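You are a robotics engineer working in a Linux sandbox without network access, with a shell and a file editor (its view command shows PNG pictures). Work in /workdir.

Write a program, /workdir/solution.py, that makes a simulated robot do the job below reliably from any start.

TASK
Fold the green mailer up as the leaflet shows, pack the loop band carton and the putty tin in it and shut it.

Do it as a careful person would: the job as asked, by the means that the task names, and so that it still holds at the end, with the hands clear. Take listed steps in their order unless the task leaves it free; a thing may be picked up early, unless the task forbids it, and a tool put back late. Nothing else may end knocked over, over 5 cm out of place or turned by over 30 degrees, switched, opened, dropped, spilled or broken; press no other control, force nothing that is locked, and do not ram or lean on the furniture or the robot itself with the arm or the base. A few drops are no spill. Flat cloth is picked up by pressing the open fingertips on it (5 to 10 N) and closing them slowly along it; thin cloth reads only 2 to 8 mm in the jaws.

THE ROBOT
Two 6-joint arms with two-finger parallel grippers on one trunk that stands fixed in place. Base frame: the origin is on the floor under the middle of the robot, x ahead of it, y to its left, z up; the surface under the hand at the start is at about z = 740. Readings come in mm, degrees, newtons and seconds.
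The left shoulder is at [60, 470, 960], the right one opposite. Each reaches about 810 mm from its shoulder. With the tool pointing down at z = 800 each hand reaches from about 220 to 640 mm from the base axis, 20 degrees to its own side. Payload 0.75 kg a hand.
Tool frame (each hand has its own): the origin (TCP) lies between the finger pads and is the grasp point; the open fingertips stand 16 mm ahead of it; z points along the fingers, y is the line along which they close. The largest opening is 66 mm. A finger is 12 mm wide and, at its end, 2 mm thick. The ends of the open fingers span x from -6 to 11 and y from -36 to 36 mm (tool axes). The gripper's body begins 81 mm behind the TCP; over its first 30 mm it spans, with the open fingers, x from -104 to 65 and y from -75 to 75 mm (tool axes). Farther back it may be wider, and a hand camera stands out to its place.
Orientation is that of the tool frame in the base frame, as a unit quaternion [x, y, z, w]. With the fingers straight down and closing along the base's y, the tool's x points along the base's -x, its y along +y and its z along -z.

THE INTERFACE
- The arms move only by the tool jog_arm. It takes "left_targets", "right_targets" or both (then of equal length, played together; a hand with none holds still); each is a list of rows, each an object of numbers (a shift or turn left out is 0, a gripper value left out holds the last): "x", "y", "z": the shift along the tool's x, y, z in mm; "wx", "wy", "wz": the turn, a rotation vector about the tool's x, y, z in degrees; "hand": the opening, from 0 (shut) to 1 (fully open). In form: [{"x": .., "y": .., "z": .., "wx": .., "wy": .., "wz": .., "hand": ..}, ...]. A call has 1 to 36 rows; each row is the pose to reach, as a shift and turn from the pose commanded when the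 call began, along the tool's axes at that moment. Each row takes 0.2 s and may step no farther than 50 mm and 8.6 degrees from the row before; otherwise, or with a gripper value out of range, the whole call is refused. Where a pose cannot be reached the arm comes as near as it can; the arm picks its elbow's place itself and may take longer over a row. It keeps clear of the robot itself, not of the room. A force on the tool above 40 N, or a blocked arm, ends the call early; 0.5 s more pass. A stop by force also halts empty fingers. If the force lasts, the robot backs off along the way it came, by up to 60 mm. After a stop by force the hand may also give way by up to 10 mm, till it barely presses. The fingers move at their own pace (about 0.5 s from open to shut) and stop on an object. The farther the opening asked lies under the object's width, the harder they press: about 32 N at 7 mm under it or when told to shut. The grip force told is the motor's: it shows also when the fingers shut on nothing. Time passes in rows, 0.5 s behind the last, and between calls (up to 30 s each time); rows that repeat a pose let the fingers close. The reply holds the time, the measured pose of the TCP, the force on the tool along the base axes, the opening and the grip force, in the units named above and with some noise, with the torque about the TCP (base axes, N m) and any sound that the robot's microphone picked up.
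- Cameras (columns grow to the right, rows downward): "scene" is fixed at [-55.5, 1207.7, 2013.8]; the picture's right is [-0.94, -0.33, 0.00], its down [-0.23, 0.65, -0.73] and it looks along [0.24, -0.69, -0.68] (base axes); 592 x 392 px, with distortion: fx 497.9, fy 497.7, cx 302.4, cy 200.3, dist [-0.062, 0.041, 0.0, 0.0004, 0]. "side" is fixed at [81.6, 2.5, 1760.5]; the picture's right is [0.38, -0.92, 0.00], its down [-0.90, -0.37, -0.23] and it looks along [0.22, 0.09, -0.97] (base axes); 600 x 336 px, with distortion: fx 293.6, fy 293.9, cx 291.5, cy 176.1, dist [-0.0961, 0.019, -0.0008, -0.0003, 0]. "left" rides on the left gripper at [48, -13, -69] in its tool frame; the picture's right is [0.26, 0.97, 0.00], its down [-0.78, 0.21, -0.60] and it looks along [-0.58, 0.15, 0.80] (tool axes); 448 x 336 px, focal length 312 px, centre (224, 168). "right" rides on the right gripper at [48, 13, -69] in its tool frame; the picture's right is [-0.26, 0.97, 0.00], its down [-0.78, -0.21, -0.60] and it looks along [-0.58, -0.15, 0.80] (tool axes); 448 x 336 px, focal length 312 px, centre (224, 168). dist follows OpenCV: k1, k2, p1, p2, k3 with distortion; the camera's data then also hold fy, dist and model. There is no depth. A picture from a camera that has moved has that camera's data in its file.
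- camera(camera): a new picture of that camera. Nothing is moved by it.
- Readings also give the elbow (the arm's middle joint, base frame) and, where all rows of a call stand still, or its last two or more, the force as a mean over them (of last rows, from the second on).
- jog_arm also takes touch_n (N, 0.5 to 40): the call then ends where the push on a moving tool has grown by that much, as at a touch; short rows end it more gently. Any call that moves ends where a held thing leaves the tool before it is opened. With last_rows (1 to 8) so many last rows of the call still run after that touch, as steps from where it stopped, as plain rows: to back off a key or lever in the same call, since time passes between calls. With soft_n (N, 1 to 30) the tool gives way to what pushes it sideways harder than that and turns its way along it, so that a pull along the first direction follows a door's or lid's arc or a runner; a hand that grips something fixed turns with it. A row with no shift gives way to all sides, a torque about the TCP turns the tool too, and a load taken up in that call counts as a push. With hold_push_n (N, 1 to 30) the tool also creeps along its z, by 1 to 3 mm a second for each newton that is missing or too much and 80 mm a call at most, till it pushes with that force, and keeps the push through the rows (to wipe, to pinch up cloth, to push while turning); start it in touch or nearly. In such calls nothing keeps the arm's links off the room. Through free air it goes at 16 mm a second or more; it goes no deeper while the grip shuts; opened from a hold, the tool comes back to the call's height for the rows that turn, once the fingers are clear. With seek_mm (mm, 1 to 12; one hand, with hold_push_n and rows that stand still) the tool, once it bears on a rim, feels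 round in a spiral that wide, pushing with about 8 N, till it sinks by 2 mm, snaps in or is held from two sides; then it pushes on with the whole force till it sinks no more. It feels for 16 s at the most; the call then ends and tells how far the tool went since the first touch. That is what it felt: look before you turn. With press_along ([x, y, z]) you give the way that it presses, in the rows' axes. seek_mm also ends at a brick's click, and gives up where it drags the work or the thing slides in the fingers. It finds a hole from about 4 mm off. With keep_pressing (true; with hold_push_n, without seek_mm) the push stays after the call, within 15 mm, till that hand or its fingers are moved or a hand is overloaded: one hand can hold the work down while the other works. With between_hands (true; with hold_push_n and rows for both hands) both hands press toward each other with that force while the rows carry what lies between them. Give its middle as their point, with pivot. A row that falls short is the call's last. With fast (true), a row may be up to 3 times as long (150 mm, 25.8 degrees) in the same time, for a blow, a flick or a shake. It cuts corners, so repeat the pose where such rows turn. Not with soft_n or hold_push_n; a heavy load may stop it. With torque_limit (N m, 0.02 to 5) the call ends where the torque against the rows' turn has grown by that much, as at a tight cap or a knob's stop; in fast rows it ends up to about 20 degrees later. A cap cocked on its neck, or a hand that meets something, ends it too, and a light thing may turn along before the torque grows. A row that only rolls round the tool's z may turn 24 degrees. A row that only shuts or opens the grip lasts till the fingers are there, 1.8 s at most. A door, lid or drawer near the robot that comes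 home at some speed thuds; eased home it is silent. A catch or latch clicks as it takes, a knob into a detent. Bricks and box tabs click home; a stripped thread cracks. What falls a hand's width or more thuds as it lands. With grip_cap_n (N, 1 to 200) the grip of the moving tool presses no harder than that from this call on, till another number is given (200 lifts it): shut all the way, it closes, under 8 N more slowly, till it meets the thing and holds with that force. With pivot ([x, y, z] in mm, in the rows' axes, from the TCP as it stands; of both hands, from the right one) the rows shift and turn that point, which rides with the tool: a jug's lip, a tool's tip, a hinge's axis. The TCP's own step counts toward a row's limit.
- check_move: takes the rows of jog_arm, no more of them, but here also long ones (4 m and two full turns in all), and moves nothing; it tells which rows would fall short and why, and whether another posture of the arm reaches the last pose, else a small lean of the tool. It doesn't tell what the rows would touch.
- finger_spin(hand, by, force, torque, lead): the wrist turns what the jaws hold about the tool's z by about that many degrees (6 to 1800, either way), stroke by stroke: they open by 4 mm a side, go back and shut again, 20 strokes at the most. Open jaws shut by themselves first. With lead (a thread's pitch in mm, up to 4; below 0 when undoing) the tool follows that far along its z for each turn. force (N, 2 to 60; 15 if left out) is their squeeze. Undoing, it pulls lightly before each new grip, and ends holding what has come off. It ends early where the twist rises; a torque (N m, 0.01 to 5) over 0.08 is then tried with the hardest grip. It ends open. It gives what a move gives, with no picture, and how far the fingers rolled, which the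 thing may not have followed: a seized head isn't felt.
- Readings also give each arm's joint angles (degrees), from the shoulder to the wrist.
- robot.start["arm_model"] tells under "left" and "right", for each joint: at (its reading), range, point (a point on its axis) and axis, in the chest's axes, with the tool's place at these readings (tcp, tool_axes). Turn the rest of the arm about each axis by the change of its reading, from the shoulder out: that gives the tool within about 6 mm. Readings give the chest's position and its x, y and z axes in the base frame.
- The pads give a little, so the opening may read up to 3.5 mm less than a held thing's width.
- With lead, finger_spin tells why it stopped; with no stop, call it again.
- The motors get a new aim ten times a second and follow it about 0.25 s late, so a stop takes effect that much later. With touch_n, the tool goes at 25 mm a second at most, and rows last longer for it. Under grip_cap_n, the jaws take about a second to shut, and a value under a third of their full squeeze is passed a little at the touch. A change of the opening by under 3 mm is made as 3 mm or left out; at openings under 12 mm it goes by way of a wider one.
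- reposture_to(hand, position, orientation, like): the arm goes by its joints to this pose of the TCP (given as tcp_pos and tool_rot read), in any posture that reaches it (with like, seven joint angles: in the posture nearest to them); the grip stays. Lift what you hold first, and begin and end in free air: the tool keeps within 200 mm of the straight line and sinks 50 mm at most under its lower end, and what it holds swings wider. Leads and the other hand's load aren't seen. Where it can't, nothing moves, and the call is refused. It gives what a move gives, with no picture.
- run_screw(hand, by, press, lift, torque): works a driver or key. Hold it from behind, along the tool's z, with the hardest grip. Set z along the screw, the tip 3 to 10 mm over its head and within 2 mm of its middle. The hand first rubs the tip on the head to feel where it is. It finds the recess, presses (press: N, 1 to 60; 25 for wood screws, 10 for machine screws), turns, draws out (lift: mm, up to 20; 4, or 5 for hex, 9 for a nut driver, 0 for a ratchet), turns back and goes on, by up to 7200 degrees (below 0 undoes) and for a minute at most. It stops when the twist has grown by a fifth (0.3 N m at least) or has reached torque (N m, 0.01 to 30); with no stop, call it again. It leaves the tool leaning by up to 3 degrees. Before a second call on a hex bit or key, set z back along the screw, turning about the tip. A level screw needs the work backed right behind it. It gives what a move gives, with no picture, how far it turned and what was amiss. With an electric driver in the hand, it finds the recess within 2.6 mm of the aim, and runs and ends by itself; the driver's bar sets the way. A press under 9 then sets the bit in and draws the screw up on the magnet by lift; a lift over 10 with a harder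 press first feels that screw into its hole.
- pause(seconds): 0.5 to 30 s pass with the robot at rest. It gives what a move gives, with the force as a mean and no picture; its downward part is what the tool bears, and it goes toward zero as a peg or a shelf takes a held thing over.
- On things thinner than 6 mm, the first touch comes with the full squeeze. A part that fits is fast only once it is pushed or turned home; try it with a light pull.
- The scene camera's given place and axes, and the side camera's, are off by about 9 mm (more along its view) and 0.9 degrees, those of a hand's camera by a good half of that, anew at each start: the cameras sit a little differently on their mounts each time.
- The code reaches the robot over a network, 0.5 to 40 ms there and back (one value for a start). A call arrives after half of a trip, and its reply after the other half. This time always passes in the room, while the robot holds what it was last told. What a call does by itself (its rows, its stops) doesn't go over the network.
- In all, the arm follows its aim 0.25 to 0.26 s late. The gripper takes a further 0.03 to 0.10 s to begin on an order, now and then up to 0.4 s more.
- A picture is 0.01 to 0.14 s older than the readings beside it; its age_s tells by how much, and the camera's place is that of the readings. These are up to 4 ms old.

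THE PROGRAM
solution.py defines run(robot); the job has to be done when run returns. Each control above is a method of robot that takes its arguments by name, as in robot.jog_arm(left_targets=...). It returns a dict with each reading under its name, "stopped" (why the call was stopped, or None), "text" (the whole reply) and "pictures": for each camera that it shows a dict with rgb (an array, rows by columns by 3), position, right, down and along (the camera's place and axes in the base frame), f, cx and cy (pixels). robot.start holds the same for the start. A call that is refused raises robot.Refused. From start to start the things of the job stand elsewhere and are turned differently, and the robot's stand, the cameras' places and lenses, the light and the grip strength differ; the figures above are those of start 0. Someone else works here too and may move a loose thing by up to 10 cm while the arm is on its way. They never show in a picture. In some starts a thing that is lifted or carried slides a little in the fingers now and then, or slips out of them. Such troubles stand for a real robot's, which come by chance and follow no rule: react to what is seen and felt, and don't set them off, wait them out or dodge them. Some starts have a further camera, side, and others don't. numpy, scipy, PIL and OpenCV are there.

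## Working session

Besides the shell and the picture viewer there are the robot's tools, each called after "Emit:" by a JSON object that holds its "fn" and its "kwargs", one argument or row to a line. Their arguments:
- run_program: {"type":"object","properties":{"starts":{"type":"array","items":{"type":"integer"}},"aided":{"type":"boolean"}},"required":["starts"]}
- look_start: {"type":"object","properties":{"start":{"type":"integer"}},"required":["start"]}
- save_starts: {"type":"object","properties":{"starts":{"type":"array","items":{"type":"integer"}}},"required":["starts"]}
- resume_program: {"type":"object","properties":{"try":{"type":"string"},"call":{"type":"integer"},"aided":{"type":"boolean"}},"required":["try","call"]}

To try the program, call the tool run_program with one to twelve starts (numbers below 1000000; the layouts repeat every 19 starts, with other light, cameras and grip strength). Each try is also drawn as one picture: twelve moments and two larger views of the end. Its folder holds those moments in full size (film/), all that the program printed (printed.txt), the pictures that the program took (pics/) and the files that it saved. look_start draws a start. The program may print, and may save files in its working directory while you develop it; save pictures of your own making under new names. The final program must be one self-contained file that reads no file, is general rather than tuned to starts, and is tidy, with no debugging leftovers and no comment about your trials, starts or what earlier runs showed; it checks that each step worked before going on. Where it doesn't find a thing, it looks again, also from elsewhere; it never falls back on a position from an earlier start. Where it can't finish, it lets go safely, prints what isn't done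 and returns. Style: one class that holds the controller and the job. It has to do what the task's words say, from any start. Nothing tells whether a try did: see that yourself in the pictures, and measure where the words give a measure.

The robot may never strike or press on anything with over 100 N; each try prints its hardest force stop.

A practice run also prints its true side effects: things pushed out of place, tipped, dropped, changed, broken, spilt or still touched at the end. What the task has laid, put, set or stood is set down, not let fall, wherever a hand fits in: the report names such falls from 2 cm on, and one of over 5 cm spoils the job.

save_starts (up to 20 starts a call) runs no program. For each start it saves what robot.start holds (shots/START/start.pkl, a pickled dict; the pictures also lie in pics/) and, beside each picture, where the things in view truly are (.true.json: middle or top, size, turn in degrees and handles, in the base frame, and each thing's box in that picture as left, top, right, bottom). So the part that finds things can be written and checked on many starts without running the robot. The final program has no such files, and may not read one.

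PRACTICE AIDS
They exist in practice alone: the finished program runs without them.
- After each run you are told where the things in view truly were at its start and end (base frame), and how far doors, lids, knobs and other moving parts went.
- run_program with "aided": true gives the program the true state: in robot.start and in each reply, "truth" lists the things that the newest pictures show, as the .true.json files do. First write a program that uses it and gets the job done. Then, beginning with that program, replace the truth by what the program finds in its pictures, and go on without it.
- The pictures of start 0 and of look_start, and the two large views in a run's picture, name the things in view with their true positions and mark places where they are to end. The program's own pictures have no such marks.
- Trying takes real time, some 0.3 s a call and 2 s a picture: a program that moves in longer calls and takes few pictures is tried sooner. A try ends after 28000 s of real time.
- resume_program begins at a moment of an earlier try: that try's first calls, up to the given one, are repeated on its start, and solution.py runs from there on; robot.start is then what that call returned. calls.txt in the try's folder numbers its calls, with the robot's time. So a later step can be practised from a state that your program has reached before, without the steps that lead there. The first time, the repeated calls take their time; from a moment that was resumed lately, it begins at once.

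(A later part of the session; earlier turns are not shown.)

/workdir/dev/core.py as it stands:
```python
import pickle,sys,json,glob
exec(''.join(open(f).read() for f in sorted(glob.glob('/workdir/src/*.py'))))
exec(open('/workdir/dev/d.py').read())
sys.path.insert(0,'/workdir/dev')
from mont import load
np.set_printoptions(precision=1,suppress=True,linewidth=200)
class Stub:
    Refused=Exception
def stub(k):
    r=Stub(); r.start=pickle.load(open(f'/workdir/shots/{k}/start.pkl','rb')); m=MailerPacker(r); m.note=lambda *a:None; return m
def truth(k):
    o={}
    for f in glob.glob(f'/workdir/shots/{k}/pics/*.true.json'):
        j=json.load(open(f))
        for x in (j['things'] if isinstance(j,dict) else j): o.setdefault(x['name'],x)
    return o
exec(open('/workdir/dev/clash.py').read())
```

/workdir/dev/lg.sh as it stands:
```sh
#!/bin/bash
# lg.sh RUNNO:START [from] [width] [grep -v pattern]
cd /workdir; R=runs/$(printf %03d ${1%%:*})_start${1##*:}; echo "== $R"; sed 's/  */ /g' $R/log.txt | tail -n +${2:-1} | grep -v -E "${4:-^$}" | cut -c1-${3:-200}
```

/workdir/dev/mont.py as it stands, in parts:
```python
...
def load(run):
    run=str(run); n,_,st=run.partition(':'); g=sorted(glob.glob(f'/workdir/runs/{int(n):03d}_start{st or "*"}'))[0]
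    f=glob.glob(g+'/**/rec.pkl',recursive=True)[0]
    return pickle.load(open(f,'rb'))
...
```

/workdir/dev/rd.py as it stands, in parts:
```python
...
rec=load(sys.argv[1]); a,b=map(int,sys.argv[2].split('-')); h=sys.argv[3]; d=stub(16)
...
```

```bash
cd /workdir; cat dev/rd.py; python3 - <<'E'
import pickle,numpy as np
r=pickle.load(open('runs/067_start15/rec.pkl','rb'))
print(type(r),len(r))
for x in r:
    if 300<=x[0]<=309 if isinstance(x,tuple) else 300<=x.get('n',0)<=309:
        print({k:(v if k!='pictures' else 0) for k,v in x.items()} if isinstance(x,dict) else x)
E
grep -l "meet the robot" runs/*/log.txt | tail -20
```

```text
exec(open('/workdir/dev/core.py').read())
rec=load(sys.argv[1]); a,b=map(int,sys.argv[2].split('-')); h=sys.argv[3]; d=stub(16)
for r in rec:
    if a<=r['n']<=b and 'aim' in r:
        d.reading=r['reply']; d.errors=r['errors']; d.box=r['box']; p=d.pose(h); A=Pose(*r['aim'][h]); B=about_z(-np.radians(d.box[2]))
        print(r['n'],'aim',fmt(d.local(A.p)),'g',fmt(A.gap),'push',fmt(B@A.push,1),'err',fmt(B@(p.p-A.p),1),'rot',fmt(B@rotvec(p.R@A.R.T),1),'F',fmt(B@r['reply'][h+'_ft_force']),'gap',p.gap,r['reply'][h+'_finger_force'],(r['reply']['stopped'] or '')[:50],[l[:80] for l in r['reply']['text'].split('\n') if 'sound' in l or 'heard' in l])
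<class 'list'> 359
{'kind': 'jog_arm', 'n': 300, 'tag': 'left', 'cam': None, 'reply': {'stopped': None, 'text': "t: 640.6\nleft_tcp_pos: [395.0, 86.0, 877.9]\nleft_tool_rot: [0.711, 0.692, 0.084, 0.091]\nleft_ft_force: [0.3, -2.1, -5.6]\nleft_wrist_torque: [-0.19, -0.23, -0.07]\nleft_gripper_width: 0.0\nleft_finger_force: 22.8\nleft_joint angles: [53.1, 29.9, 0.0, 83.4, -12.7, 58.1, -32.6]\nleft_elbow: [181.0, 308.9, 1190.0]\nright_tcp_pos: [336.1, -122.5, 864.4]\nright_tool_rot: [-0.653, 0.675, 0.222, 0.261]\nright_ft_force: [7.4, 7.4, -6.1]\nright_wrist_torque: [-0.05, -0.23, -0.29]\nright_gripper_width: 30.4\nright_finger_force: 0.1\nright_joint angles: [39.8, 15.1, 0.0, 121.2, 66.3, 29.6, -104.0]\nright_elbow: [164.1, -382.8, 1233.8]\nright joints allow a turn about the tool's z of: [280.0, -70.0]\nchest position: [-0.1, -0.1, 960.1]\nchest axes: [[1.0, 0.0, 0.0], [0.0, 1.0, 0.0], [0.0, 0.0, 1.0]]", 't': 640.6, 'left_tcp_pos': [395.0, 86.0, 877.9], 'left_tool_rot': [0.711, 0.692, 0.084, 0.091], 'left_ft_force': [0.3, -2.1, -5.6], 'left_wrist_torque': [-0.19, -0.23, -0.07], 'left_gripper_width': 0.0, 'left_finger_force': 22.8, 'left_joint angles': [53.1, 29.9, 0.0, 83.4, -12.7, 58.1, -32.6], 'left_elbow': [181.0, 308.9, 1190.0], 'right_tcp_pos': [336.1, -122.5, 864.4], 'right_tool_rot': [-0.653, 0.675, 0.222, 0.261], 'right_ft_force': [7.4, 7.4, -6.1], 'right_wrist_torque': [-0.05, -0.23, -0.29], 'right_gripper_width': 30.4, 'right_finger_force': 0.1, 'right_joint angles': [39.8, 15.1, 0.0, 121.2, 66.3, 29.6, -104.0], 'right_elbow': [164.1, -382.8, 1233.8], "right joints allow a turn about the tool's z of": [280.0, -70.0], 'chest position': [-0.1, -0.1, 960.1], 'chest axes': [[1.0, 0.0, 0.0], [0.0, 1.0, 0.0], [0.0, 0.0, 1.0]], 'truth': [{'name': 'green mailer', 'centre':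 [400.0, -5.0, 741.0], 'size': [196.0, 123.0, 3.0], 'yaw': -89.0, 'tilt': 0, 'foot_top_z': [740.0, 743.0]}, {'name': 'loop band carton', 'centre': [217.0, 363.0, 749.0], 'size': [100.0, 50.0, 19.0], 'yaw': -98.0, 'tilt': 0, 'foot_top_z': [740.0, 759.0]}, {'name': 'green mailer inside', 'top': [404.0, -5.0, 743.0], 'size': [152.0, 96.0], 'yaw': -89.0}, {'name': 'putty tin', 'centre': [590.0, -261.0, 749.0], 'size': [56.0, 56.0, 19.0], 'yaw': -106.0, 'tilt': 0, 'foot_top_z': [740.0, 759.0]}, {'name': 'green mailer left lid wing', 'centre': [464.0, 106.0, 865.0], 'handles': [[465.0, 129.0, 878.0]], 'moves': 'turns', 'axis': [0.03, 0.0, 1.0], 'pivot': [464.0, 83.0, 863.0], 'now': -1.9, 'shut_open': [90.0, 0.0]}, {'name': 'green mailer left wall top', 'centre': [399.0, 90.0, 804.0], 'moves': 'turns', 'axis': [1.0, 0.01, 0.0], 'pivot': [399.0, 94.0, 804.0], 'now': 90.5, 'shut_open': [90.0, 0.0]}, {'name': 'green mailer right wall top', 'centre': [401.0, -100.0, 805.0], 'moves': 'turns', 'axis': [-1.0, -0.01, 0.0], 'pivot': [401.0, -104.0, 804.0], 'now': 90.1, 'shut_open': [90.0, 0.0]}, {'name': 'green mailer right front ear', 'centre': [367.0, -100.0, 772.0], 'handles': [[389.0, -100.0, 769.0]], 'moves': 'turns', 'axis': [-0.02, 0.0, 1.0], 'pivot': [339.0, -100.0, 774.0], 'now': 89.5, 'shut_open': [90.0, 0.0]}, {'name': 'green mailer left inner wall', 'centre': [399.0, 87.0, 773.0], 'handles': [[399.0, 86.0, 750.0]], 'moves': 'turns', 'axis': [1.0, 0.01, 0.0], 'pivot': [399.0, 87.0, 804.0], 'now': 88.8, 'shut_open': [90.0, 0.0]}, {'name': 'green mailer left outer wall', 'centre': [399.0, 94.0, 773.0], 'moves': 'turns', 'axis': [1.0, 0.01, 0.0], 'pivot': [399.0, 94.0, 741.0], 'now': 89.6, 'shut_open': [90.0, 0.0]}, {'name': 'green mailer left front ear', 'centre': [365.0, 90.0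, 772.0], 'handles': [[387.0, 90.0, 769.0]], 'moves': 'turns', 'axis': [0.02, 0.0, -1.0], 'pivot': [337.0, 90.0, 774.0], 'now': 89.5, 'shut_open': [90.0, 0.0]}, {'name': 'green mailer left back ear', 'centre': [434.0, 91.0, 772.0], 'handles': [[412.0, 91.0, 769.0]], 'moves': 'turns', 'axis': [0.02, 0.0, 1.0], 'pivot': [461.0, 91.0, 774.0], 'now': 89.5, 'shut_open': [90.0, 0.0]}, {'name': 'green mailer lid', 'centre': [464.0, -4.0, 864.0], 'moves': 'turns', 'axis': [0.01, -1.0, 0.0], 'pivot': [463.0, -4.0, 804.0], 'now': -0.5, 'shut_open': [90.0, 0.0]}, {'name': 'green mailer right outer wall', 'centre': [401.0, -103.0, 773.0], 'moves': 'turns', 'axis': [-1.0, -0.01, 0.0], 'pivot': [401.0, -103.0, 741.0], 'now': 89.6, 'shut_open': [90.0, 0.0]}, {'name': 'green mailer right inner wall', 'centre': [401.0, -96.0, 773.0], 'handles': [[401.0, -96.0, 750.0]], 'moves': 'turns', 'axis': [-1.0, -0.01, 0.0], 'pivot': [401.0, -97.0, 805.0], 'now': 89.2, 'shut_open': [90.0, 0.0]}, {'name': 'green mailer right lid wing', 'centre': [465.0, -115.0, 865.0], 'handles': [[465.0, -137.0, 878.0]], 'moves': 'turns', 'axis': [-0.03, 0.0, -1.0], 'pivot': [465.0, -91.0, 863.0], 'now': 0.9, 'shut_open': [90.0, 0.0]}], 'pictures': {}}, 'state': {'stopped': None, 't': 639.4, 'left_tcp_pos': [394.8, 86.1, 877.4], 'left_tool_rot': [0.711, 0.692, 0.083, 0.09], 'left_ft_force': [1.0, -2.1, -6.2], 'left_mean force': [1.06, -1.57, -7.06], 'left_wrist_torque': [-0.27, -0.23, -0.04], 'left_gripper_width': 0.0, 'left_finger_force': 22.2, 'left_joint angles': [53.1, 30.0, 0.0, 83.5, -12.7, 58.1, -32.6], 'left_elbow': [181.0, 308.9, 1190.0], 'right_tcp_pos': [337.7, -73.6, 803.3], 'right_tool_rot': [-0.654, 0.676, 0.221, 0.258], 'right_ft_force': [1.7, 2.4, -4.6], 'right_mean force': [1.78, 2.22, -4.88], 'right_wrist_torque':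 [0.04, 0.05, -0.09], 'right_gripper_width': 30.4, 'right_finger_force': 0.0, 'right_joint angles': [45.4, 28.6, 0.0, 113.9, 79.3, 24.2, -114.0], 'right_elbow': [196.9, -330.9, 1194.9], "right joints allow a turn about the tool's z of": [290.0, -60.0], 'chest position': [-0.1, -0.1, 960.1], 'chest axes': [[1.0, 0.0, 0.0], [0.0, 1.0, 0.0], [0.0, 0.0, 1.0]]}, 'box': array([ 4.02156448e+02, -2.42547906e+00, -3.76989671e-01]), 'errors': {'left': array([ 0.34816264,  0.58050238,  0.06214009, -1.05724689, -0.20246797,
        2.08750402, -0.02387409, -1.30345708,  0.94078626, -0.18704259,
       -0.35460599, -0.00965966,  5.90253812, -6.88124267, -0.40556798,
        0.22829105, -0.03498586,  0.05798216]), 'right': array([-4.58167238e-02,  1.03933649e-01, -2.51860992e-01, -1.73950637e-01,
        8.27421669e-01, -2.87471733e+00,  2.39588597e-02,  1.30335619e+00,
        1.30042336e+00, -8.90390510e-02,  2.58571813e-02, -1.26464770e-03,
        4.71179140e+00,  1.70607466e+00, -6.43387238e-01, -6.74402773e-01,
       -3.72809737e-01, -8.60203717e-02])}, 'cmd': {'left': (array([399.82629419,  81.60126689, 896.84693319]), array([[ 0.02471821,  0.962613  ,  0.2697503 ],
       [ 0.99886767, -0.01280976, -0.04581788],
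       [-0.04064946,  0.27057739, -0.96183964]])), 'right': (array([ 336.71069217, -122.49295559,  876.60942515]), array([[-0.00423104, -0.99726569,  0.07377832],
       [-0.7547347 ,  0.0515853 ,  0.65399885],
       [-0.65601649, -0.05291596, -0.75288928]]))}, 'aim': {'left': (array([399.10413611,  88.65086213, 859.        ]), array([[ 6.57966352e-03,  9.65904918e-01,  2.58813443e-01],
       [ 9.99978354e-01, -6.35546693e-03, -1.70294223e-03],
       [-3.98524424e-16,  2.58819045e-01, -9.65925826e-01]]), np.float64(0.0), array([0., 0., 0.])), 'right': (array([ 333.3084337 , -114.98345478,  850.99687098]), array([[ 0.03916515, -0.99804761,  0.04865248],
       [-0.76793721,  0.00108884,  0.6405242 ],
       [-0.63932662, -0.06244828, -0.76639525]]), np.float64(30.0), array([0., 0., 0.]))}}
{'kind': 'jog_arm', 'n': 301, 'tag': 'left', 'cam': None, 'reply': {'stopped': None, 'text': "t: 644.0\nleft_tcp_pos: [263.3, 155.0, 960.0]\nleft_tool_rot: [0.44, 0.897, -0.028, 0.035]\nleft_ft_force: [5.6, -8.9, -1.6]\nleft_wrist_torque: [-0.19, -0.2, -0.05]\nleft_gripper_width: 65.9\nleft_finger_force: 0.1\nleft_joint angles: [56.8, 2.7, 0.0, 106.4, 0.8, 65.9, 4.2]\nleft_elbow: [100.0, 409.2, 1257.1]\nright_tcp_pos: [262.0, -158.7, 956.9]\nright_tool_rot: [-0.406, 0.913, 0.024, 0.044]\nright_ft_force: [1.6, -0.1, -7.3]\nright_wrist_torque: [0.32, -0.1, -0.02]\nright_gripper_width: 66.0\nright_finger_force: 0.0\nright_joint angles: [57.2, 1.9, 0.0, 108.0, -0.5, 64.4, 9.5]\nright_elbow: [98.0, -411.9, 1257.9]\nleft joints allow a turn about the tool's z of: [180.0, -170.0]\nright joints allow a turn about the tool's z of: [160.0, -180.0]\nchest position: [-0.1, -0.1, 960.1]\nchest axes: [[1.0, 0.0, 0.0], [0.0, 1.0, 0.0], [0.0, 0.0, 1.0]]", 't': 644.0, 'left_tcp_pos': [263.3, 155.0, 960.0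], 'left_tool_rot': [0.44, 0.897, -0.028, 0.035], 'left_ft_force': [5.6, -8.9, -1.6], 'left_wrist_torque': [-0.19, -0.2, -0.05], 'left_gripper_width': 65.9, 'left_finger_force': 0.1, 'left_joint angles': [56.8, 2.7, 0.0, 106.4, 0.8, 65.9, 4.2], 'left_elbow': [100.0, 409.2, 1257.1], 'right_tcp_pos': [262.0, -158.7, 956.9], 'right_tool_rot': [-0.406, 0.913, 0.024, 0.044], 'right_ft_force': [1.6, -0.1, -7.3], 'right_wrist_torque': [0.32, -0.1, -0.02], 'right_gripper_width': 66.0, 'right_finger_force': 0.0, 'right_joint angles': [57.2, 1.9, 0.0, 108.0, -0.5, 64.4, 9.5], 'right_elbow': [98.0, -411.9, 1257.9], "left joints allow a turn about the tool's z of": [180.0, -170.0], "right joints allow a turn about the tool's z of": [160.0, -180.0], 'chest position': [-0.1, -0.1, 960.1], 'chest axes': [[1.0, 0.0, 0.0], [0.0, 1.0, 0.0], [0.0, 0.0, 1.0]], 'truth': [{'name': 'green mailer', 'centre': [400.0, -5.0, 741.0], 'size': [196.0, 123.0, 3.0], 'yaw': -89.0, 'tilt': 0, 'foot_top_z': [740.0, 743.0]}, {'name': 'loop band carton', 'centre': [217.0, 363.0, 749.0], 'size': [100.0, 50.0, 19.0], 'yaw': -98.0, 'tilt': 0, 'foot_top_z': [740.0, 759.0]}, {'name': 'green mailer inside', 'top': [404.0, -5.0, 743.0], 'size': [152.0, 96.0], 'yaw': -89.0}, {'name': 'putty tin', 'centre': [590.0, -261.0, 749.0], 'size': [56.0, 56.0, 19.0], 'yaw': -106.0, 'tilt': 0, 'foot_top_z': [740.0, 759.0]}, {'name': 'green mailer right wall top', 'centre': [401.0, -100.0, 805.0], 'moves': 'turns', 'axis': [-1.0, -0.01, 0.0], 'pivot': [401.0, -104.0, 804.0], 'now': 90.1, 'shut_open': [90.0, 0.0]}, {'name': 'green mailer left wall top', 'centre': [399.0, 90.0, 804.0], 'moves': 'turns', 'axis': [1.0, 0.01, 0.0], 'pivot': [399.0, 94.0, 804.0], 'now': 90.5, 'shut_open': [90.0, 0.0]}, {'name': 'green mailer right front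 ear', 'centre': [367.0, -100.0, 772.0], 'handles': [[389.0, -100.0, 769.0]], 'moves': 'turns', 'axis': [-0.02, 0.0, 1.0], 'pivot': [339.0, -100.0, 774.0], 'now': 89.5, 'shut_open': [90.0, 0.0]}, {'name': 'green mailer left front ear', 'centre': [365.0, 90.0, 772.0], 'handles': [[387.0, 90.0, 769.0]], 'moves': 'turns', 'axis': [0.02, 0.0, -1.0], 'pivot': [337.0, 90.0, 774.0], 'now': 89.5, 'shut_open': [90.0, 0.0]}, {'name': 'green mailer left lid wing', 'centre': [464.0, 106.0, 865.0], 'handles': [[465.0, 129.0, 878.0]], 'moves': 'turns', 'axis': [0.03, 0.0, 1.0], 'pivot': [464.0, 83.0, 863.0], 'now': -1.9, 'shut_open': [90.0, 0.0]}, {'name': 'green mailer right lid wing', 'centre': [465.0, -115.0, 865.0], 'handles': [[465.0, -137.0, 878.0]], 'moves': 'turns', 'axis': [-0.03, 0.0, -1.0], 'pivot': [465.0, -91.0, 863.0], 'now': 0.9, 'shut_open': [90.0, 0.0]}, {'name': 'green mailer right outer wall', 'centre': [401.0, -103.0, 773.0], 'moves': 'turns', 'axis': [-1.0, -0.01, 0.0], 'pivot': [401.0, -103.0, 741.0], 'now': 89.6, 'shut_open': [90.0, 0.0]}, {'name': 'green mailer left outer wall', 'centre': [399.0, 94.0, 773.0], 'moves': 'turns', 'axis': [1.0, 0.01, 0.0], 'pivot': [399.0, 94.0, 741.0], 'now': 89.6, 'shut_open': [90.0, 0.0]}, {'name': 'green mailer right inner wall', 'centre': [401.0, -96.0, 773.0], 'handles': [[401.0, -96.0, 750.0]], 'moves': 'turns', 'axis': [-1.0, -0.01, 0.0], 'pivot': [401.0, -97.0, 805.0], 'now': 89.2, 'shut_open': [90.0, 0.0]}, {'name': 'green mailer left inner wall', 'centre': [399.0, 87.0, 773.0], 'handles': [[399.0, 86.0, 750.0]], 'moves': 'turns', 'axis': [1.0, 0.01, 0.0], 'pivot': [399.0, 87.0, 804.0], 'now': 88.8, 'shut_open': [90.0, 0.0]}, {'name': 'green mailer front wall', 'centre': [338.0, -5.0, 773.0], 'moves': 'turns', 'axis': [-0.01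, 1.0, 0.0], 'pivot': [339.0, -5.0, 741.0], 'now': 88.9, 'shut_open': [90.0, 0.0]}, {'name': 'green mailer tuck flap', 'centre': [467.0, -4.0, 952.0], 'handles': [[467.0, -4.0, 972.0]], 'moves': 'turns', 'axis': [0.01, -1.0, 0.0], 'pivot': [466.0, -4.0, 924.0], 'now': 0.1, 'shut_open': [90.0, 0.0]}], 'pictures': {}}, 'state': {'stopped': None, 't': 640.6, 'left_tcp_pos': [395.0, 86.0, 877.9], 'left_tool_rot': [0.711, 0.692, 0.084, 0.091], 'left_ft_force': [0.3, -2.1, -5.6], 'left_wrist_torque': [-0.19, -0.23, -0.07], 'left_gripper_width': 0.0, 'left_finger_force': 22.8, 'left_joint angles': [53.1, 29.9, 0.0, 83.4, -12.7, 58.1, -32.6], 'left_elbow': [181.0, 308.9, 1190.0], 'right_tcp_pos': [336.1, -122.5, 864.4], 'right_tool_rot': [-0.653, 0.675, 0.222, 0.261], 'right_ft_force': [7.4, 7.4, -6.1], 'right_wrist_torque': [-0.05, -0.23, -0.29], 'right_gripper_width': 30.4, 'right_finger_force': 0.1, 'right_joint angles': [39.8, 15.1, 0.0, 121.2, 66.3, 29.6, -104.0], 'right_elbow': [164.1, -382.8, 1233.8], "right joints allow a turn about the tool's z of": [280.0, -70.0], 'chest position': [-0.1, -0.1, 960.1], 'chest axes': [[1.0, 0.0, 0.0], [0.0, 1.0, 0.0], [0.0, 0.0, 1.0]]}, 'box': array([ 4.02156448e+02, -2.42547906e+00, -3.76989671e-01]), 'errors': {'left': array([ 0.34816264,  0.58050238,  0.06214009, -1.05724689, -0.20246797,
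        2.08750402, -0.02387409, -1.30345708,  0.94078626, -0.18704259,
       -0.35460599, -0.00965966,  5.90253812, -6.88124267, -0.40556798,
        0.22829105, -0.03498586,  0.05798216]), 'right': array([-4.58167238e-02,  1.03933649e-01, -2.51860992e-01, -1.73950637e-01,
        8.27421669e-01, -2.87471733e+00,  2.39588597e-02,  1.30335619e+00,
        1.30042336e+00, -8.90390510e-02,  2.58571813e-02, -1.26464770e-03,
        4.71179140e+00,  1.70607466e+00, -6.43387238e-01, -6.74402773e-01,
       -3.72809737e-01, -8.60203717e-02])}, 'cmd': {'left': (array([261.93841753, 154.37282149, 969.76226837]), array([[-0.61041396,  0.79046412,  0.05060901],
       [ 0.78413755,  0.61208342, -0.10238251],
       [-0.11190664, -0.02281129, -0.99345687]])), 'right': (array([ 263.55652638, -155.00785425,  970.39655788]), array([[-0.66672891, -0.7409504 ,  0.08040567],
       [-0.73285295,  0.67140205,  0.11020822],
       [-0.13564336,  0.01455347, -0.99065083]]))}, 'aim': {'left': (array([261.53695932, 156.77916302, 941.90367998]), array([[-6.27380402e-01,  7.76776071e-01,  5.48886729e-02],
< truncated lines 36-248 >
...wrist_torque': [0.09, -0.13, 0.01], 'right_gripper_width': 66.0, 'right_finger_force': 0.0, 'right_joint angles': [13.7, -11.2, 0.0, 114.8, 0.3, 75.7, 16.5], 'right_elbow': [60.1, -470.1, 1265.9], "left joints allow a turn about the tool's z of": [290.0, -60.0], 'chest position': [-0.1, -0.1, 960.1], 'chest axes': [[1.0, 0.0, 0.0], [0.0, 1.0, 0.0], [0.0, 0.0, 1.0]]}, 'box': array([ 4.00284719e+02, -3.99392268e+00,  2.18414869e-01]), 'errors': {'left': array([ 0.34816264,  0.58050238,  0.06214009, -1.05724689, -0.20246797,
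        2.08750402, -0.02387409, -1.30345708,  0.94078626, -0.18704259,
       -0.35460599, -0.00965966,  5.90253812, -6.88124267, -0.40556798,
        0.22829105, -0.03498586,  0.05798216]), 'right': array([-4.58167238e-02,  1.03933649e-01, -2.51860992e-01, -1.73950637e-01,
        8.27421669e-01, -2.87471733e+00,  2.39588597e-02,  1.30335619e+00,
        1.30042336e+00, -8.90390510e-02,  2.58571813e-02, -1.26464770e-03,
        4.71179140e+00,  1.70607466e+00, -6.43387238e-01, -6.74402773e-01,
       -3.72809737e-01, -8.60203717e-02])}, 'cmd': {'left': (array([212.51892399, 330.35482203, 855.5401683 ]), array([[-0.2542036 , -0.96694076, -0.02015169],
       [-0.96708056,  0.25438096, -0.00674664],
       [ 0.01164981,  0.01777328, -0.99977417]])), 'right': (array([ 345.75419761, -400.45575725, 1001.67114611]), array([[-0.99798732,  0.05580726,  0.03011417],
       [ 0.05625891,  0.99831287,  0.01436471],
       [-0.02926171,  0.01602999, -0.99944324]]))}, 'aim': {'left': (array([209.26638119, 329.0810287 , 836.46543901]), array([[-0.23871148, -0.97090043, -0.0192141 ],
       [-0.97105853,  0.23849623,  0.01284053],
       [-0.00788439,  0.02172319, -0.99973293]]), np.float64(66.0), (0.0, 0.0, 0.0)), 'right': (array([ 340., -400.,  980.]), array([[-1.00000000e+00,  4.89001217e-16, -2.63568002e-16],
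       [-3.32611242e-16,  1.00000000e+00,  1.64894665e-16],
       [-2.63593950e-16, -1.30652058e-16, -1.00000000e+00]]), np.float64(66.0), array([0., 0., 0.]))}}
{'kind': 'reposture_to', 'n': 309, 'tag': 'packed', 'cam': None, 'reply': {'stopped': None, 'text': 't: 658.8\nleft_tcp_pos: [209.3, 333.4, 851.7]\nleft_tool_rot: [-0.611, 0.792, 0.009, -0.011]\nleft_ft_force: [-2.1, 0.9, -2.2]\nleft_wrist_torque: [-0.18, -0.12, 0.03]\nleft_gripper_width: 65.9\nleft_finger_force: 0.1\nleft_joint angles: [41.4, -11.8, 0.0, 147.4, 1.4, 45.7, 115.7]\nleft_elbow: [58.0, 472.0, 1266.1]\nright_tcp_pos: [345.3, -399.3, 995.6]\nright_tool_rot: [0.025, 1.0, 0.004, 0.005]\nright_ft_force: [5.7, 1.4, -0.7]\nright_wrist_torque: [0.12, -0.17, 0.0]\nright_gripper_width: 66.0\nright_finger_force: 0.0\nright_joint angles: [13.7, -11.2, 0.0, 114.9, 0.3, 75.7, 16.5]\nright_elbow: [60.1, -470.1, 1265.9]\nchest position: [-0.1, -0.1, 960.1]\nchest axes: [[1.0, 0.0, 0.0], [0.0, 1.0, 0.0], [0.0, 0.0, 1.0]]', 't': 658.8, 'left_tcp_pos': [209.3, 333.4, 851.7], 'left_tool_rot': [-0.611, 0.792, 0.009, -0.011], 'left_ft_force': [-2.1, 0.9, -2.2], 'left_wrist_torque': [-0.18, -0.12, 0.03], 'left_gripper_width': 65.9, 'left_finger_force': 0.1, 'left_joint angles': [41.4, -11.8, 0.0, 147.4, 1.4, 45.7, 115.7], 'left_elbow': [58.0, 472.0, 1266.1], 'right_tcp_pos': [345.3, -399.3, 995.6], 'right_tool_rot': [0.025, 1.0, 0.004, 0.005], 'right_ft_force': [5.7, 1.4, -0.7], 'right_wrist_torque': [0.12, -0.17, 0.0], 'right_gripper_width': 66.0, 'right_finger_force': 0.0, 'right_joint angles': [13.7, -11.2, 0.0, 114.9, 0.3, 75.7, 16.5], 'right_elbow': [60.1, -470.1, 1265.9], 'chest position': [-0.1, -0.1, 960.1], 'chest axes': [[1.0, 0.0, 0.0], [0.0, 1.0, 0.0], [0.0, 0.0, 1.0]], 'truth': [{'name': 'green mailer', 'centre':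 [400.0, -5.0, 741.0], 'size': [196.0, 123.0, 3.0], 'yaw': -89.0, 'tilt': 0, 'foot_top_z': [740.0, 743.0]}, {'name': 'loop band carton', 'centre': [217.0, 363.0, 749.0], 'size': [100.0, 50.0, 19.0], 'yaw': -98.0, 'tilt': 0, 'foot_top_z': [740.0, 759.0]}, {'name': 'green mailer inside', 'top': [404.0, -5.0, 743.0], 'size': [152.0, 96.0], 'yaw': -89.0}, {'name': 'putty tin', 'centre': [590.0, -261.0, 749.0], 'size': [56.0, 56.0, 19.0], 'yaw': -106.0, 'tilt': 0, 'foot_top_z': [740.0, 759.0]}, {'name': 'thumb nut', 'centre': [400.0, 425.0, 747.0], 'size': [26.0, 26.0, 15.0], 'yaw': 180.0, 'tilt': 0, 'foot_top_z': [740.0, 755.0]}, {'name': 'thumb nut', 'centre': [400.0, 485.0, 747.0], 'size': [26.0, 26.0, 15.0], 'yaw': 180.0, 'tilt': 0, 'foot_top_z': [740.0, 755.0]}, {'name': 'thumb nut', 'centre': [460.0, 425.0, 747.0], 'size': [26.0, 26.0, 15.0], 'yaw': 180.0, 'tilt': 0, 'foot_top_z': [740.0, 755.0]}, {'name': 'green mailer left front ear', 'centre': [365.0, 90.0, 772.0], 'handles': [[387.0, 90.0, 769.0]], 'moves': 'turns', 'axis': [0.02, 0.0, -1.0], 'pivot': [337.0, 90.0, 774.0], 'now': 89.5, 'shut_open': [90.0, 0.0]}, {'name': 'thumb nut', 'centre': [460.0, 485.0, 747.0], 'size': [26.0, 26.0, 15.0], 'yaw': 180.0, 'tilt': 0, 'foot_top_z': [740.0, 755.0]}, {'name': 'green mailer left wall top', 'centre': [399.0, 90.0, 804.0], 'moves': 'turns', 'axis': [1.0, 0.01, 0.0], 'pivot': [399.0, 94.0, 804.0], 'now': 90.5, 'shut_open': [90.0, 0.0]}, {'name': 'green mailer left outer wall', 'centre': [399.0, 94.0, 773.0], 'moves': 'turns', 'axis': [1.0, 0.01, 0.0], 'pivot': [399.0, 94.0, 741.0], 'now': 89.6, 'shut_open': [90.0, 0.0]}, {'name': 'green mailer left inner wall', 'centre': [399.0, 87.0, 773.0], 'handles': [[399.0, 86.0, 750.0]], 'moves': 'turns', 'axis': [1.0, 0.01, 0.0], 'pivot':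 [399.0, 87.0, 804.0], 'now': 88.8, 'shut_open': [90.0, 0.0]}, {'name': 'cover rail', 'centre': [430.0, 554.0, 744.0], 'size': [284.0, 21.0, 9.0], 'yaw': 0.0, 'tilt': 0, 'foot_top_z': [740.0, 749.0]}, {'name': 'green mailer right lid wing', 'centre': [465.0, -115.0, 865.0], 'handles': [[465.0, -137.0, 878.0]], 'moves': 'turns', 'axis': [-0.03, 0.0, -1.0], 'pivot': [465.0, -91.0, 863.0], 'now': 0.9, 'shut_open': [90.0, 0.0]}, {'name': 'green mailer left back ear', 'centre': [434.0, 91.0, 772.0], 'handles': [[412.0, 91.0, 769.0]], 'moves': 'turns', 'axis': [0.02, 0.0, 1.0], 'pivot': [461.0, 91.0, 774.0], 'now': 89.5, 'shut_open': [90.0, 0.0]}, {'name': 'green mailer left lid wing', 'centre': [464.0, 106.0, 865.0], 'handles': [[465.0, 129.0, 878.0]], 'moves': 'turns', 'axis': [0.03, 0.0, 1.0], 'pivot': [464.0, 83.0, 863.0], 'now': -1.9, 'shut_open': [90.0, 0.0]}], 'pictures': {}}, 'state': {'stopped': None, 't': 658.1, 'left_tcp_pos': [209.1, 333.4, 851.7], 'left_tool_rot': [-0.611, 0.792, 0.01, -0.011], 'left_ft_force': [-1.8, 0.6, -5.3], 'left_wrist_torque': [-0.27, -0.22, 0.06], 'left_gripper_width': 65.9, 'left_finger_force': 0.0, 'left_joint angles': [41.4, -11.8, 0.0, 147.4, 1.5, 45.7, 115.7], 'left_elbow': [58.0, 472.0, 1266.1], 'right_tcp_pos': [345.4, -399.3, 995.6], 'right_tool_rot': [0.025, 1.0, 0.004, 0.005], 'right_ft_force': [6.3, 1.6, -0.4], 'right_wrist_torque': [0.12, -0.17, -0.03], 'right_gripper_width': 66.0, 'right_finger_force': 0.0, 'right_joint angles': [13.7, -11.2, 0.0, 114.8, 0.3, 75.7, 16.5], 'right_elbow': [60.1, -470.1, 1265.9], 'chest position': [-0.1, -0.1, 960.1], 'chest axes': [[1.0, 0.0, 0.0], [0.0, 1.0, 0.0], [0.0, 0.0, 1.0]]}, 'box': array([ 4.00284719e+02, -3.99392268e+00,  2.18414869e-01]), 'errors': {'left': array([ 0.34816264,  0.58050238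,  0.06214009, -1.05724689, -0.20246797,
        2.08750402, -0.02387409, -1.30345708,  0.94078626, -0.18704259,
       -0.35460599, -0.00965966,  5.90253812, -6.88124267, -0.40556798,
        0.22829105, -0.03498586,  0.05798216]), 'right': array([-4.58167238e-02,  1.03933649e-01, -2.51860992e-01, -1.73950637e-01,
        8.27421669e-01, -2.87471733e+00,  2.39588597e-02,  1.30335619e+00,
        1.30042336e+00, -8.90390510e-02,  2.58571813e-02, -1.26464770e-03,
        4.71179140e+00,  1.70607466e+00, -6.43387238e-01, -6.74402773e-01,
       -3.72809737e-01, -8.60203717e-02])}}
runs/067_start15/log.txt
```

View /workdir/runs/067_start15/film.png

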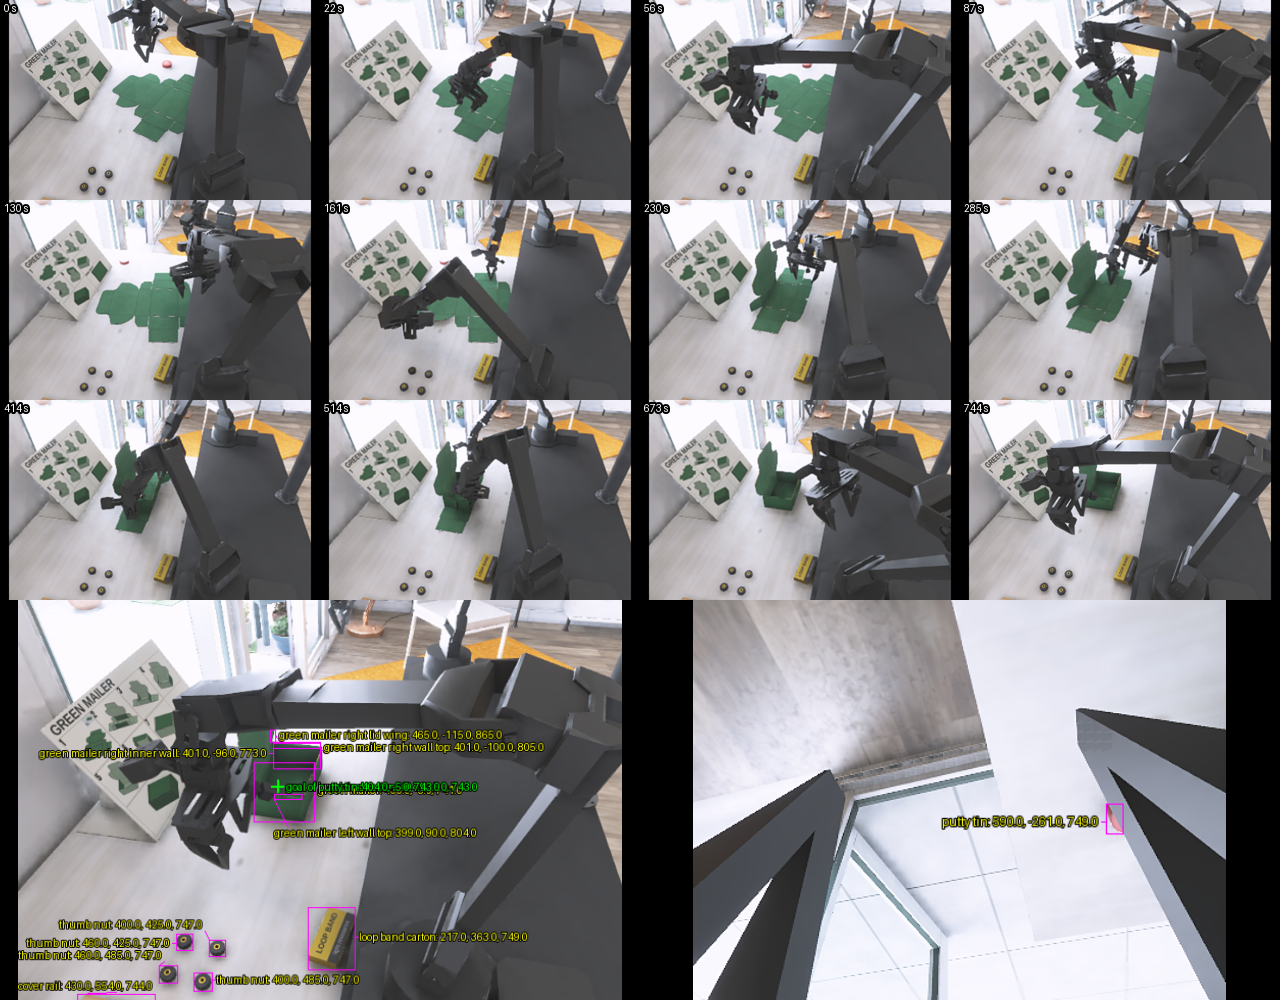

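```bash
cd /workdir; bash dev/lg.sh 67:7 1 260 | awk '$1>=88 && $1<=200' | cut -c1-260; python3 dev/rd.py 67:7 96-101 left | cut -c1-200;  python3 dev/rd.py 67:7 96-101 right | cut -c1-200
```

```text
92 look putty tin 588.52,-259.73,740.00,0.00 0.83 T 580,-265,749 y145 t0
92 SNAP aside
95 LOC 264,31,25 d 0.2,-0.0,-0.0 sh 0.63 
101 back l 101,45,4 e -10.4,3.0,1.0 F 0,1,-1 g0 | r 47,-122,4 e 4.1,-3.8,2.5 F -6,-1,-1 g0 stopped in row 8 (left hand): the force on the tool passed its limit at 40 N (the readings are from after the @283,17,742 y15 t0
101 TROUBLE a hand met something on its way @283,17,742 y15 t0
111 LOC 291,18,15 d 0.4,-0.0,-0.8 sh 0.52 
120 chink 4.00 @284,17,742 y15 t0
123 pry 3.81 0.27,0.63,-1.67 @284,17,742 y15 t0 LLW:43.8
124 pried @284,17,742 y15 t0 LLW:17.5
139 crushed @402,0,741 y-1 t0 BW:147.3 L:10.9 LBE:-22.4 LLW:-23.8 RBE:-22.4
145 back @400,2,742 y-1 t0 BW:89.3 LBE:-36.2 LLW:-3.2 RBE:-36.2
147 detour left 0.00,30.00,0.00 20 18.80
150 LOC 408,4,-0 d 0.2,1.4,-0.0 sh 0.75 BW=89(89) LBE=-40(-36) LLW=-3(-3) RBE=-39(-36)
150 SNAP back
159 chink 4.00 @403,2,741 y-1 t0 BW:89.2 RBE:-36.2
162 pry 7.08 10.78,4.78,-0.31 @406,2,741 y-3 t0 BW:89.1 RBE:-36.2
168 chink 3.00 @408,2,741 y-4 t0 BW:89 RBE:-36.1
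171 pry 10.96 9.76,4.37,-0.44 @413,0,741 y-7 t0 BW:88.9 RBE:-36.1
177 chink 3.00 @414,0,741 y-7 t0 BW:88.9 FW:2.1 RBE:-36.1
180 pry 14.77 12.89,5.86,0.63 @416,0,741 y-8 t0 BW:88.9 FW:11.7 RBE:-36.1
181 TROUBLE the edge of the card could not be lifted @416,0,741 y-8 t0 BW:88.9 FW:11.7 RBE:-36.1
191 LOC 423,3,-7 d -0.0,2.2,-0.2 sh 0.88 FW=11(12) LFE=1(0) RFE=1(1)
191 AGAIN the front wall does not stand
196 detour right 0.00,0.00,0.00 3.48 1.10
199 LOC 415,1,-1 d 0.3,1.2,-0.8 sh 0.84 
96 aim 52,88,83 g 0 push 0.0,0.0,0.0 err 1.7,-0.5,-0.3 rot 0.2,0.2,0.5 F -2,10,3 gap 0.0 14.7  []
97 aim 52,88,11 g 0 push 0.0,0.0,0.0 err 2.6,-0.7,0.4 rot 0.1,-0.1,0.2 F 2,-3,4 gap 0.0 15.3  []
98 aim 52,88,4 g 0 push 0.0,0.0,-12.0 err 2.6,-0.6,0.2 rot -0.1,0.1,0.7 F 1,1,14 gap 0.0 15.1  []
101 aim 90,48,5 g 0 push 0.0,0.0,0.0 err -0.3,0.3,0.2 rot -0.2,-0.0,0.0 F 0,1,-1 gap 0.0 0.1  []
96 aim 52,-88,83 g 0 push 0.0,0.0,0.0 err 0.4,-1.6,-0.6 rot 0.1,0.1,0.2 F -13,-5,2 gap 0.0 15.7  []
97 aim 52,-88,11 g 0 push 0.0,0.0,0.0 err 0.9,-1.7,0.5 rot -0.1,0.0,-0.2 F -1,-0,4 gap 0.0 15.6  []
98 aim 52,-88,4 g 0 push 0.0,0.0,-8.8 err 0.7,-2.2,-0.7 rot 0.0,0.1,-0.2 F 1,-0,13 gap 0.0 15.9  []
101 aim 51,-126,7 g 0 push 0.0,0.0,0.0 err -0.2,-0.3,-0.1 rot -0.1,0.1,0.1 F -6,-1,-1 gap 0.0 16.1  []
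```

```bash
cd /workdir; bash dev/lg.sh 67:15 1 260 | awk '$1>=55 && $1<=185' | cut -c1-200
```

```text
55 carried True -0.08,-3.51,-0.21 T 590,-261,750 y-106 t0
60 look putty tin 590.22,-260.06,740.00,0.00 0.58 T 590,-261,749 y-106 t0
62 look putty tin 589.04,-260.36,740.00,0.00 0.71 T 590,-261,749 y-106 t0
62 SNAP aside
65 LOC 256,21,-19 d 0.6,-0.0,0.0 sh 0.61 
73 LOC 291,29,3 d -0.1,0.4,-0.6 sh 0.70 
73 AGAIN the mailer is not within reach
81 LOC 295,25,11 d 0.6,-0.3,-0.6 sh 0.75 
89 chink 3.00 @295,25,742 y11 t0
92 pry 4.13 0.66,-1.63,0.48 @295,26,742 y11 t0 LLW:47.1
93 pried @295,26,742 y11 t0 LLW:19.4
108 crushed @408,0,741 y-2 t0 BW:147.3 L:9.9 LBE:-22.4 LLW:-24.8 RBE:-22.4
114 back @407,1,743 y-2 t1 BW:90.3 LBE:-37.6
116 detour left 0.00,30.00,0.00 20 18.80
119 LOC 407,1,-2 d 0.4,-0.3,0.0 sh 0.79 BW=89(90) LBE=-41(-38) LLW=0(-2) RBE=-43(-38)
119 SNAP back
128 chink 4.00 @409,1,741 y-2 t0 BW:89.9 RBE:-37.6
131 pry 6.39 10.33,3.59,2.32 @413,1,741 y-4 t0 BW:89.7 RBE:-37.6
138 chink 4.00 @413,1,741 y-4 t0 BW:89.7 RBE:-37.5
141 pry 9.07 9.57,2.99,2.19 @414,1,741 y-4 t0 BW:89.6 RBE:-37.5
147 chink 3.00 @415,1,741 y-5 t0 BW:89.6 RBE:-37.5
150 pry 10.95 10.56,3.25,3.40 @417,0,741 y-6 t0 BW:89.5 FW:2.9 RBE:-37.5
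151 TROUBLE the edge of the card could not be lifted @417,1,741 y-6 t0 BW:89.5 FW:2.9 RBE:-37.5
161 LOC 417,0,-6 d -0.5,-0.8,-0.1 sh 0.82 FW=2(3) LFE=2(1) RFE=2(1)
161 AGAIN the front wall does not stand
169 chink 3.00 @419,1,741 y-6 t0 BW:89.5 FW:4.9 RBE:-37.5
172 pry 7.77 -1.68,1.41,-6.60 @421,1,742 y-7 t0 BW:89.4 FW:41.9 RBE:-37.5
173 pried @421,1,741 y-7 t0 BW:89.4 FW:16.5 RBE:-37.5
178 crushed @423,2,741 y-7 t0 BW:89.3 FW:149.9 LFE:-36.4 RBE:-37.5 RFE:-36.4
182 detour right 0.00,-30.00,0.00 20 18.80
185 LOC 423,2,-8 d -0.2,-0.6,-0.7 sh 0.91 FW=95(94) LFE=-40(-39) RFE=-40(-39)
185 SNAP front
```

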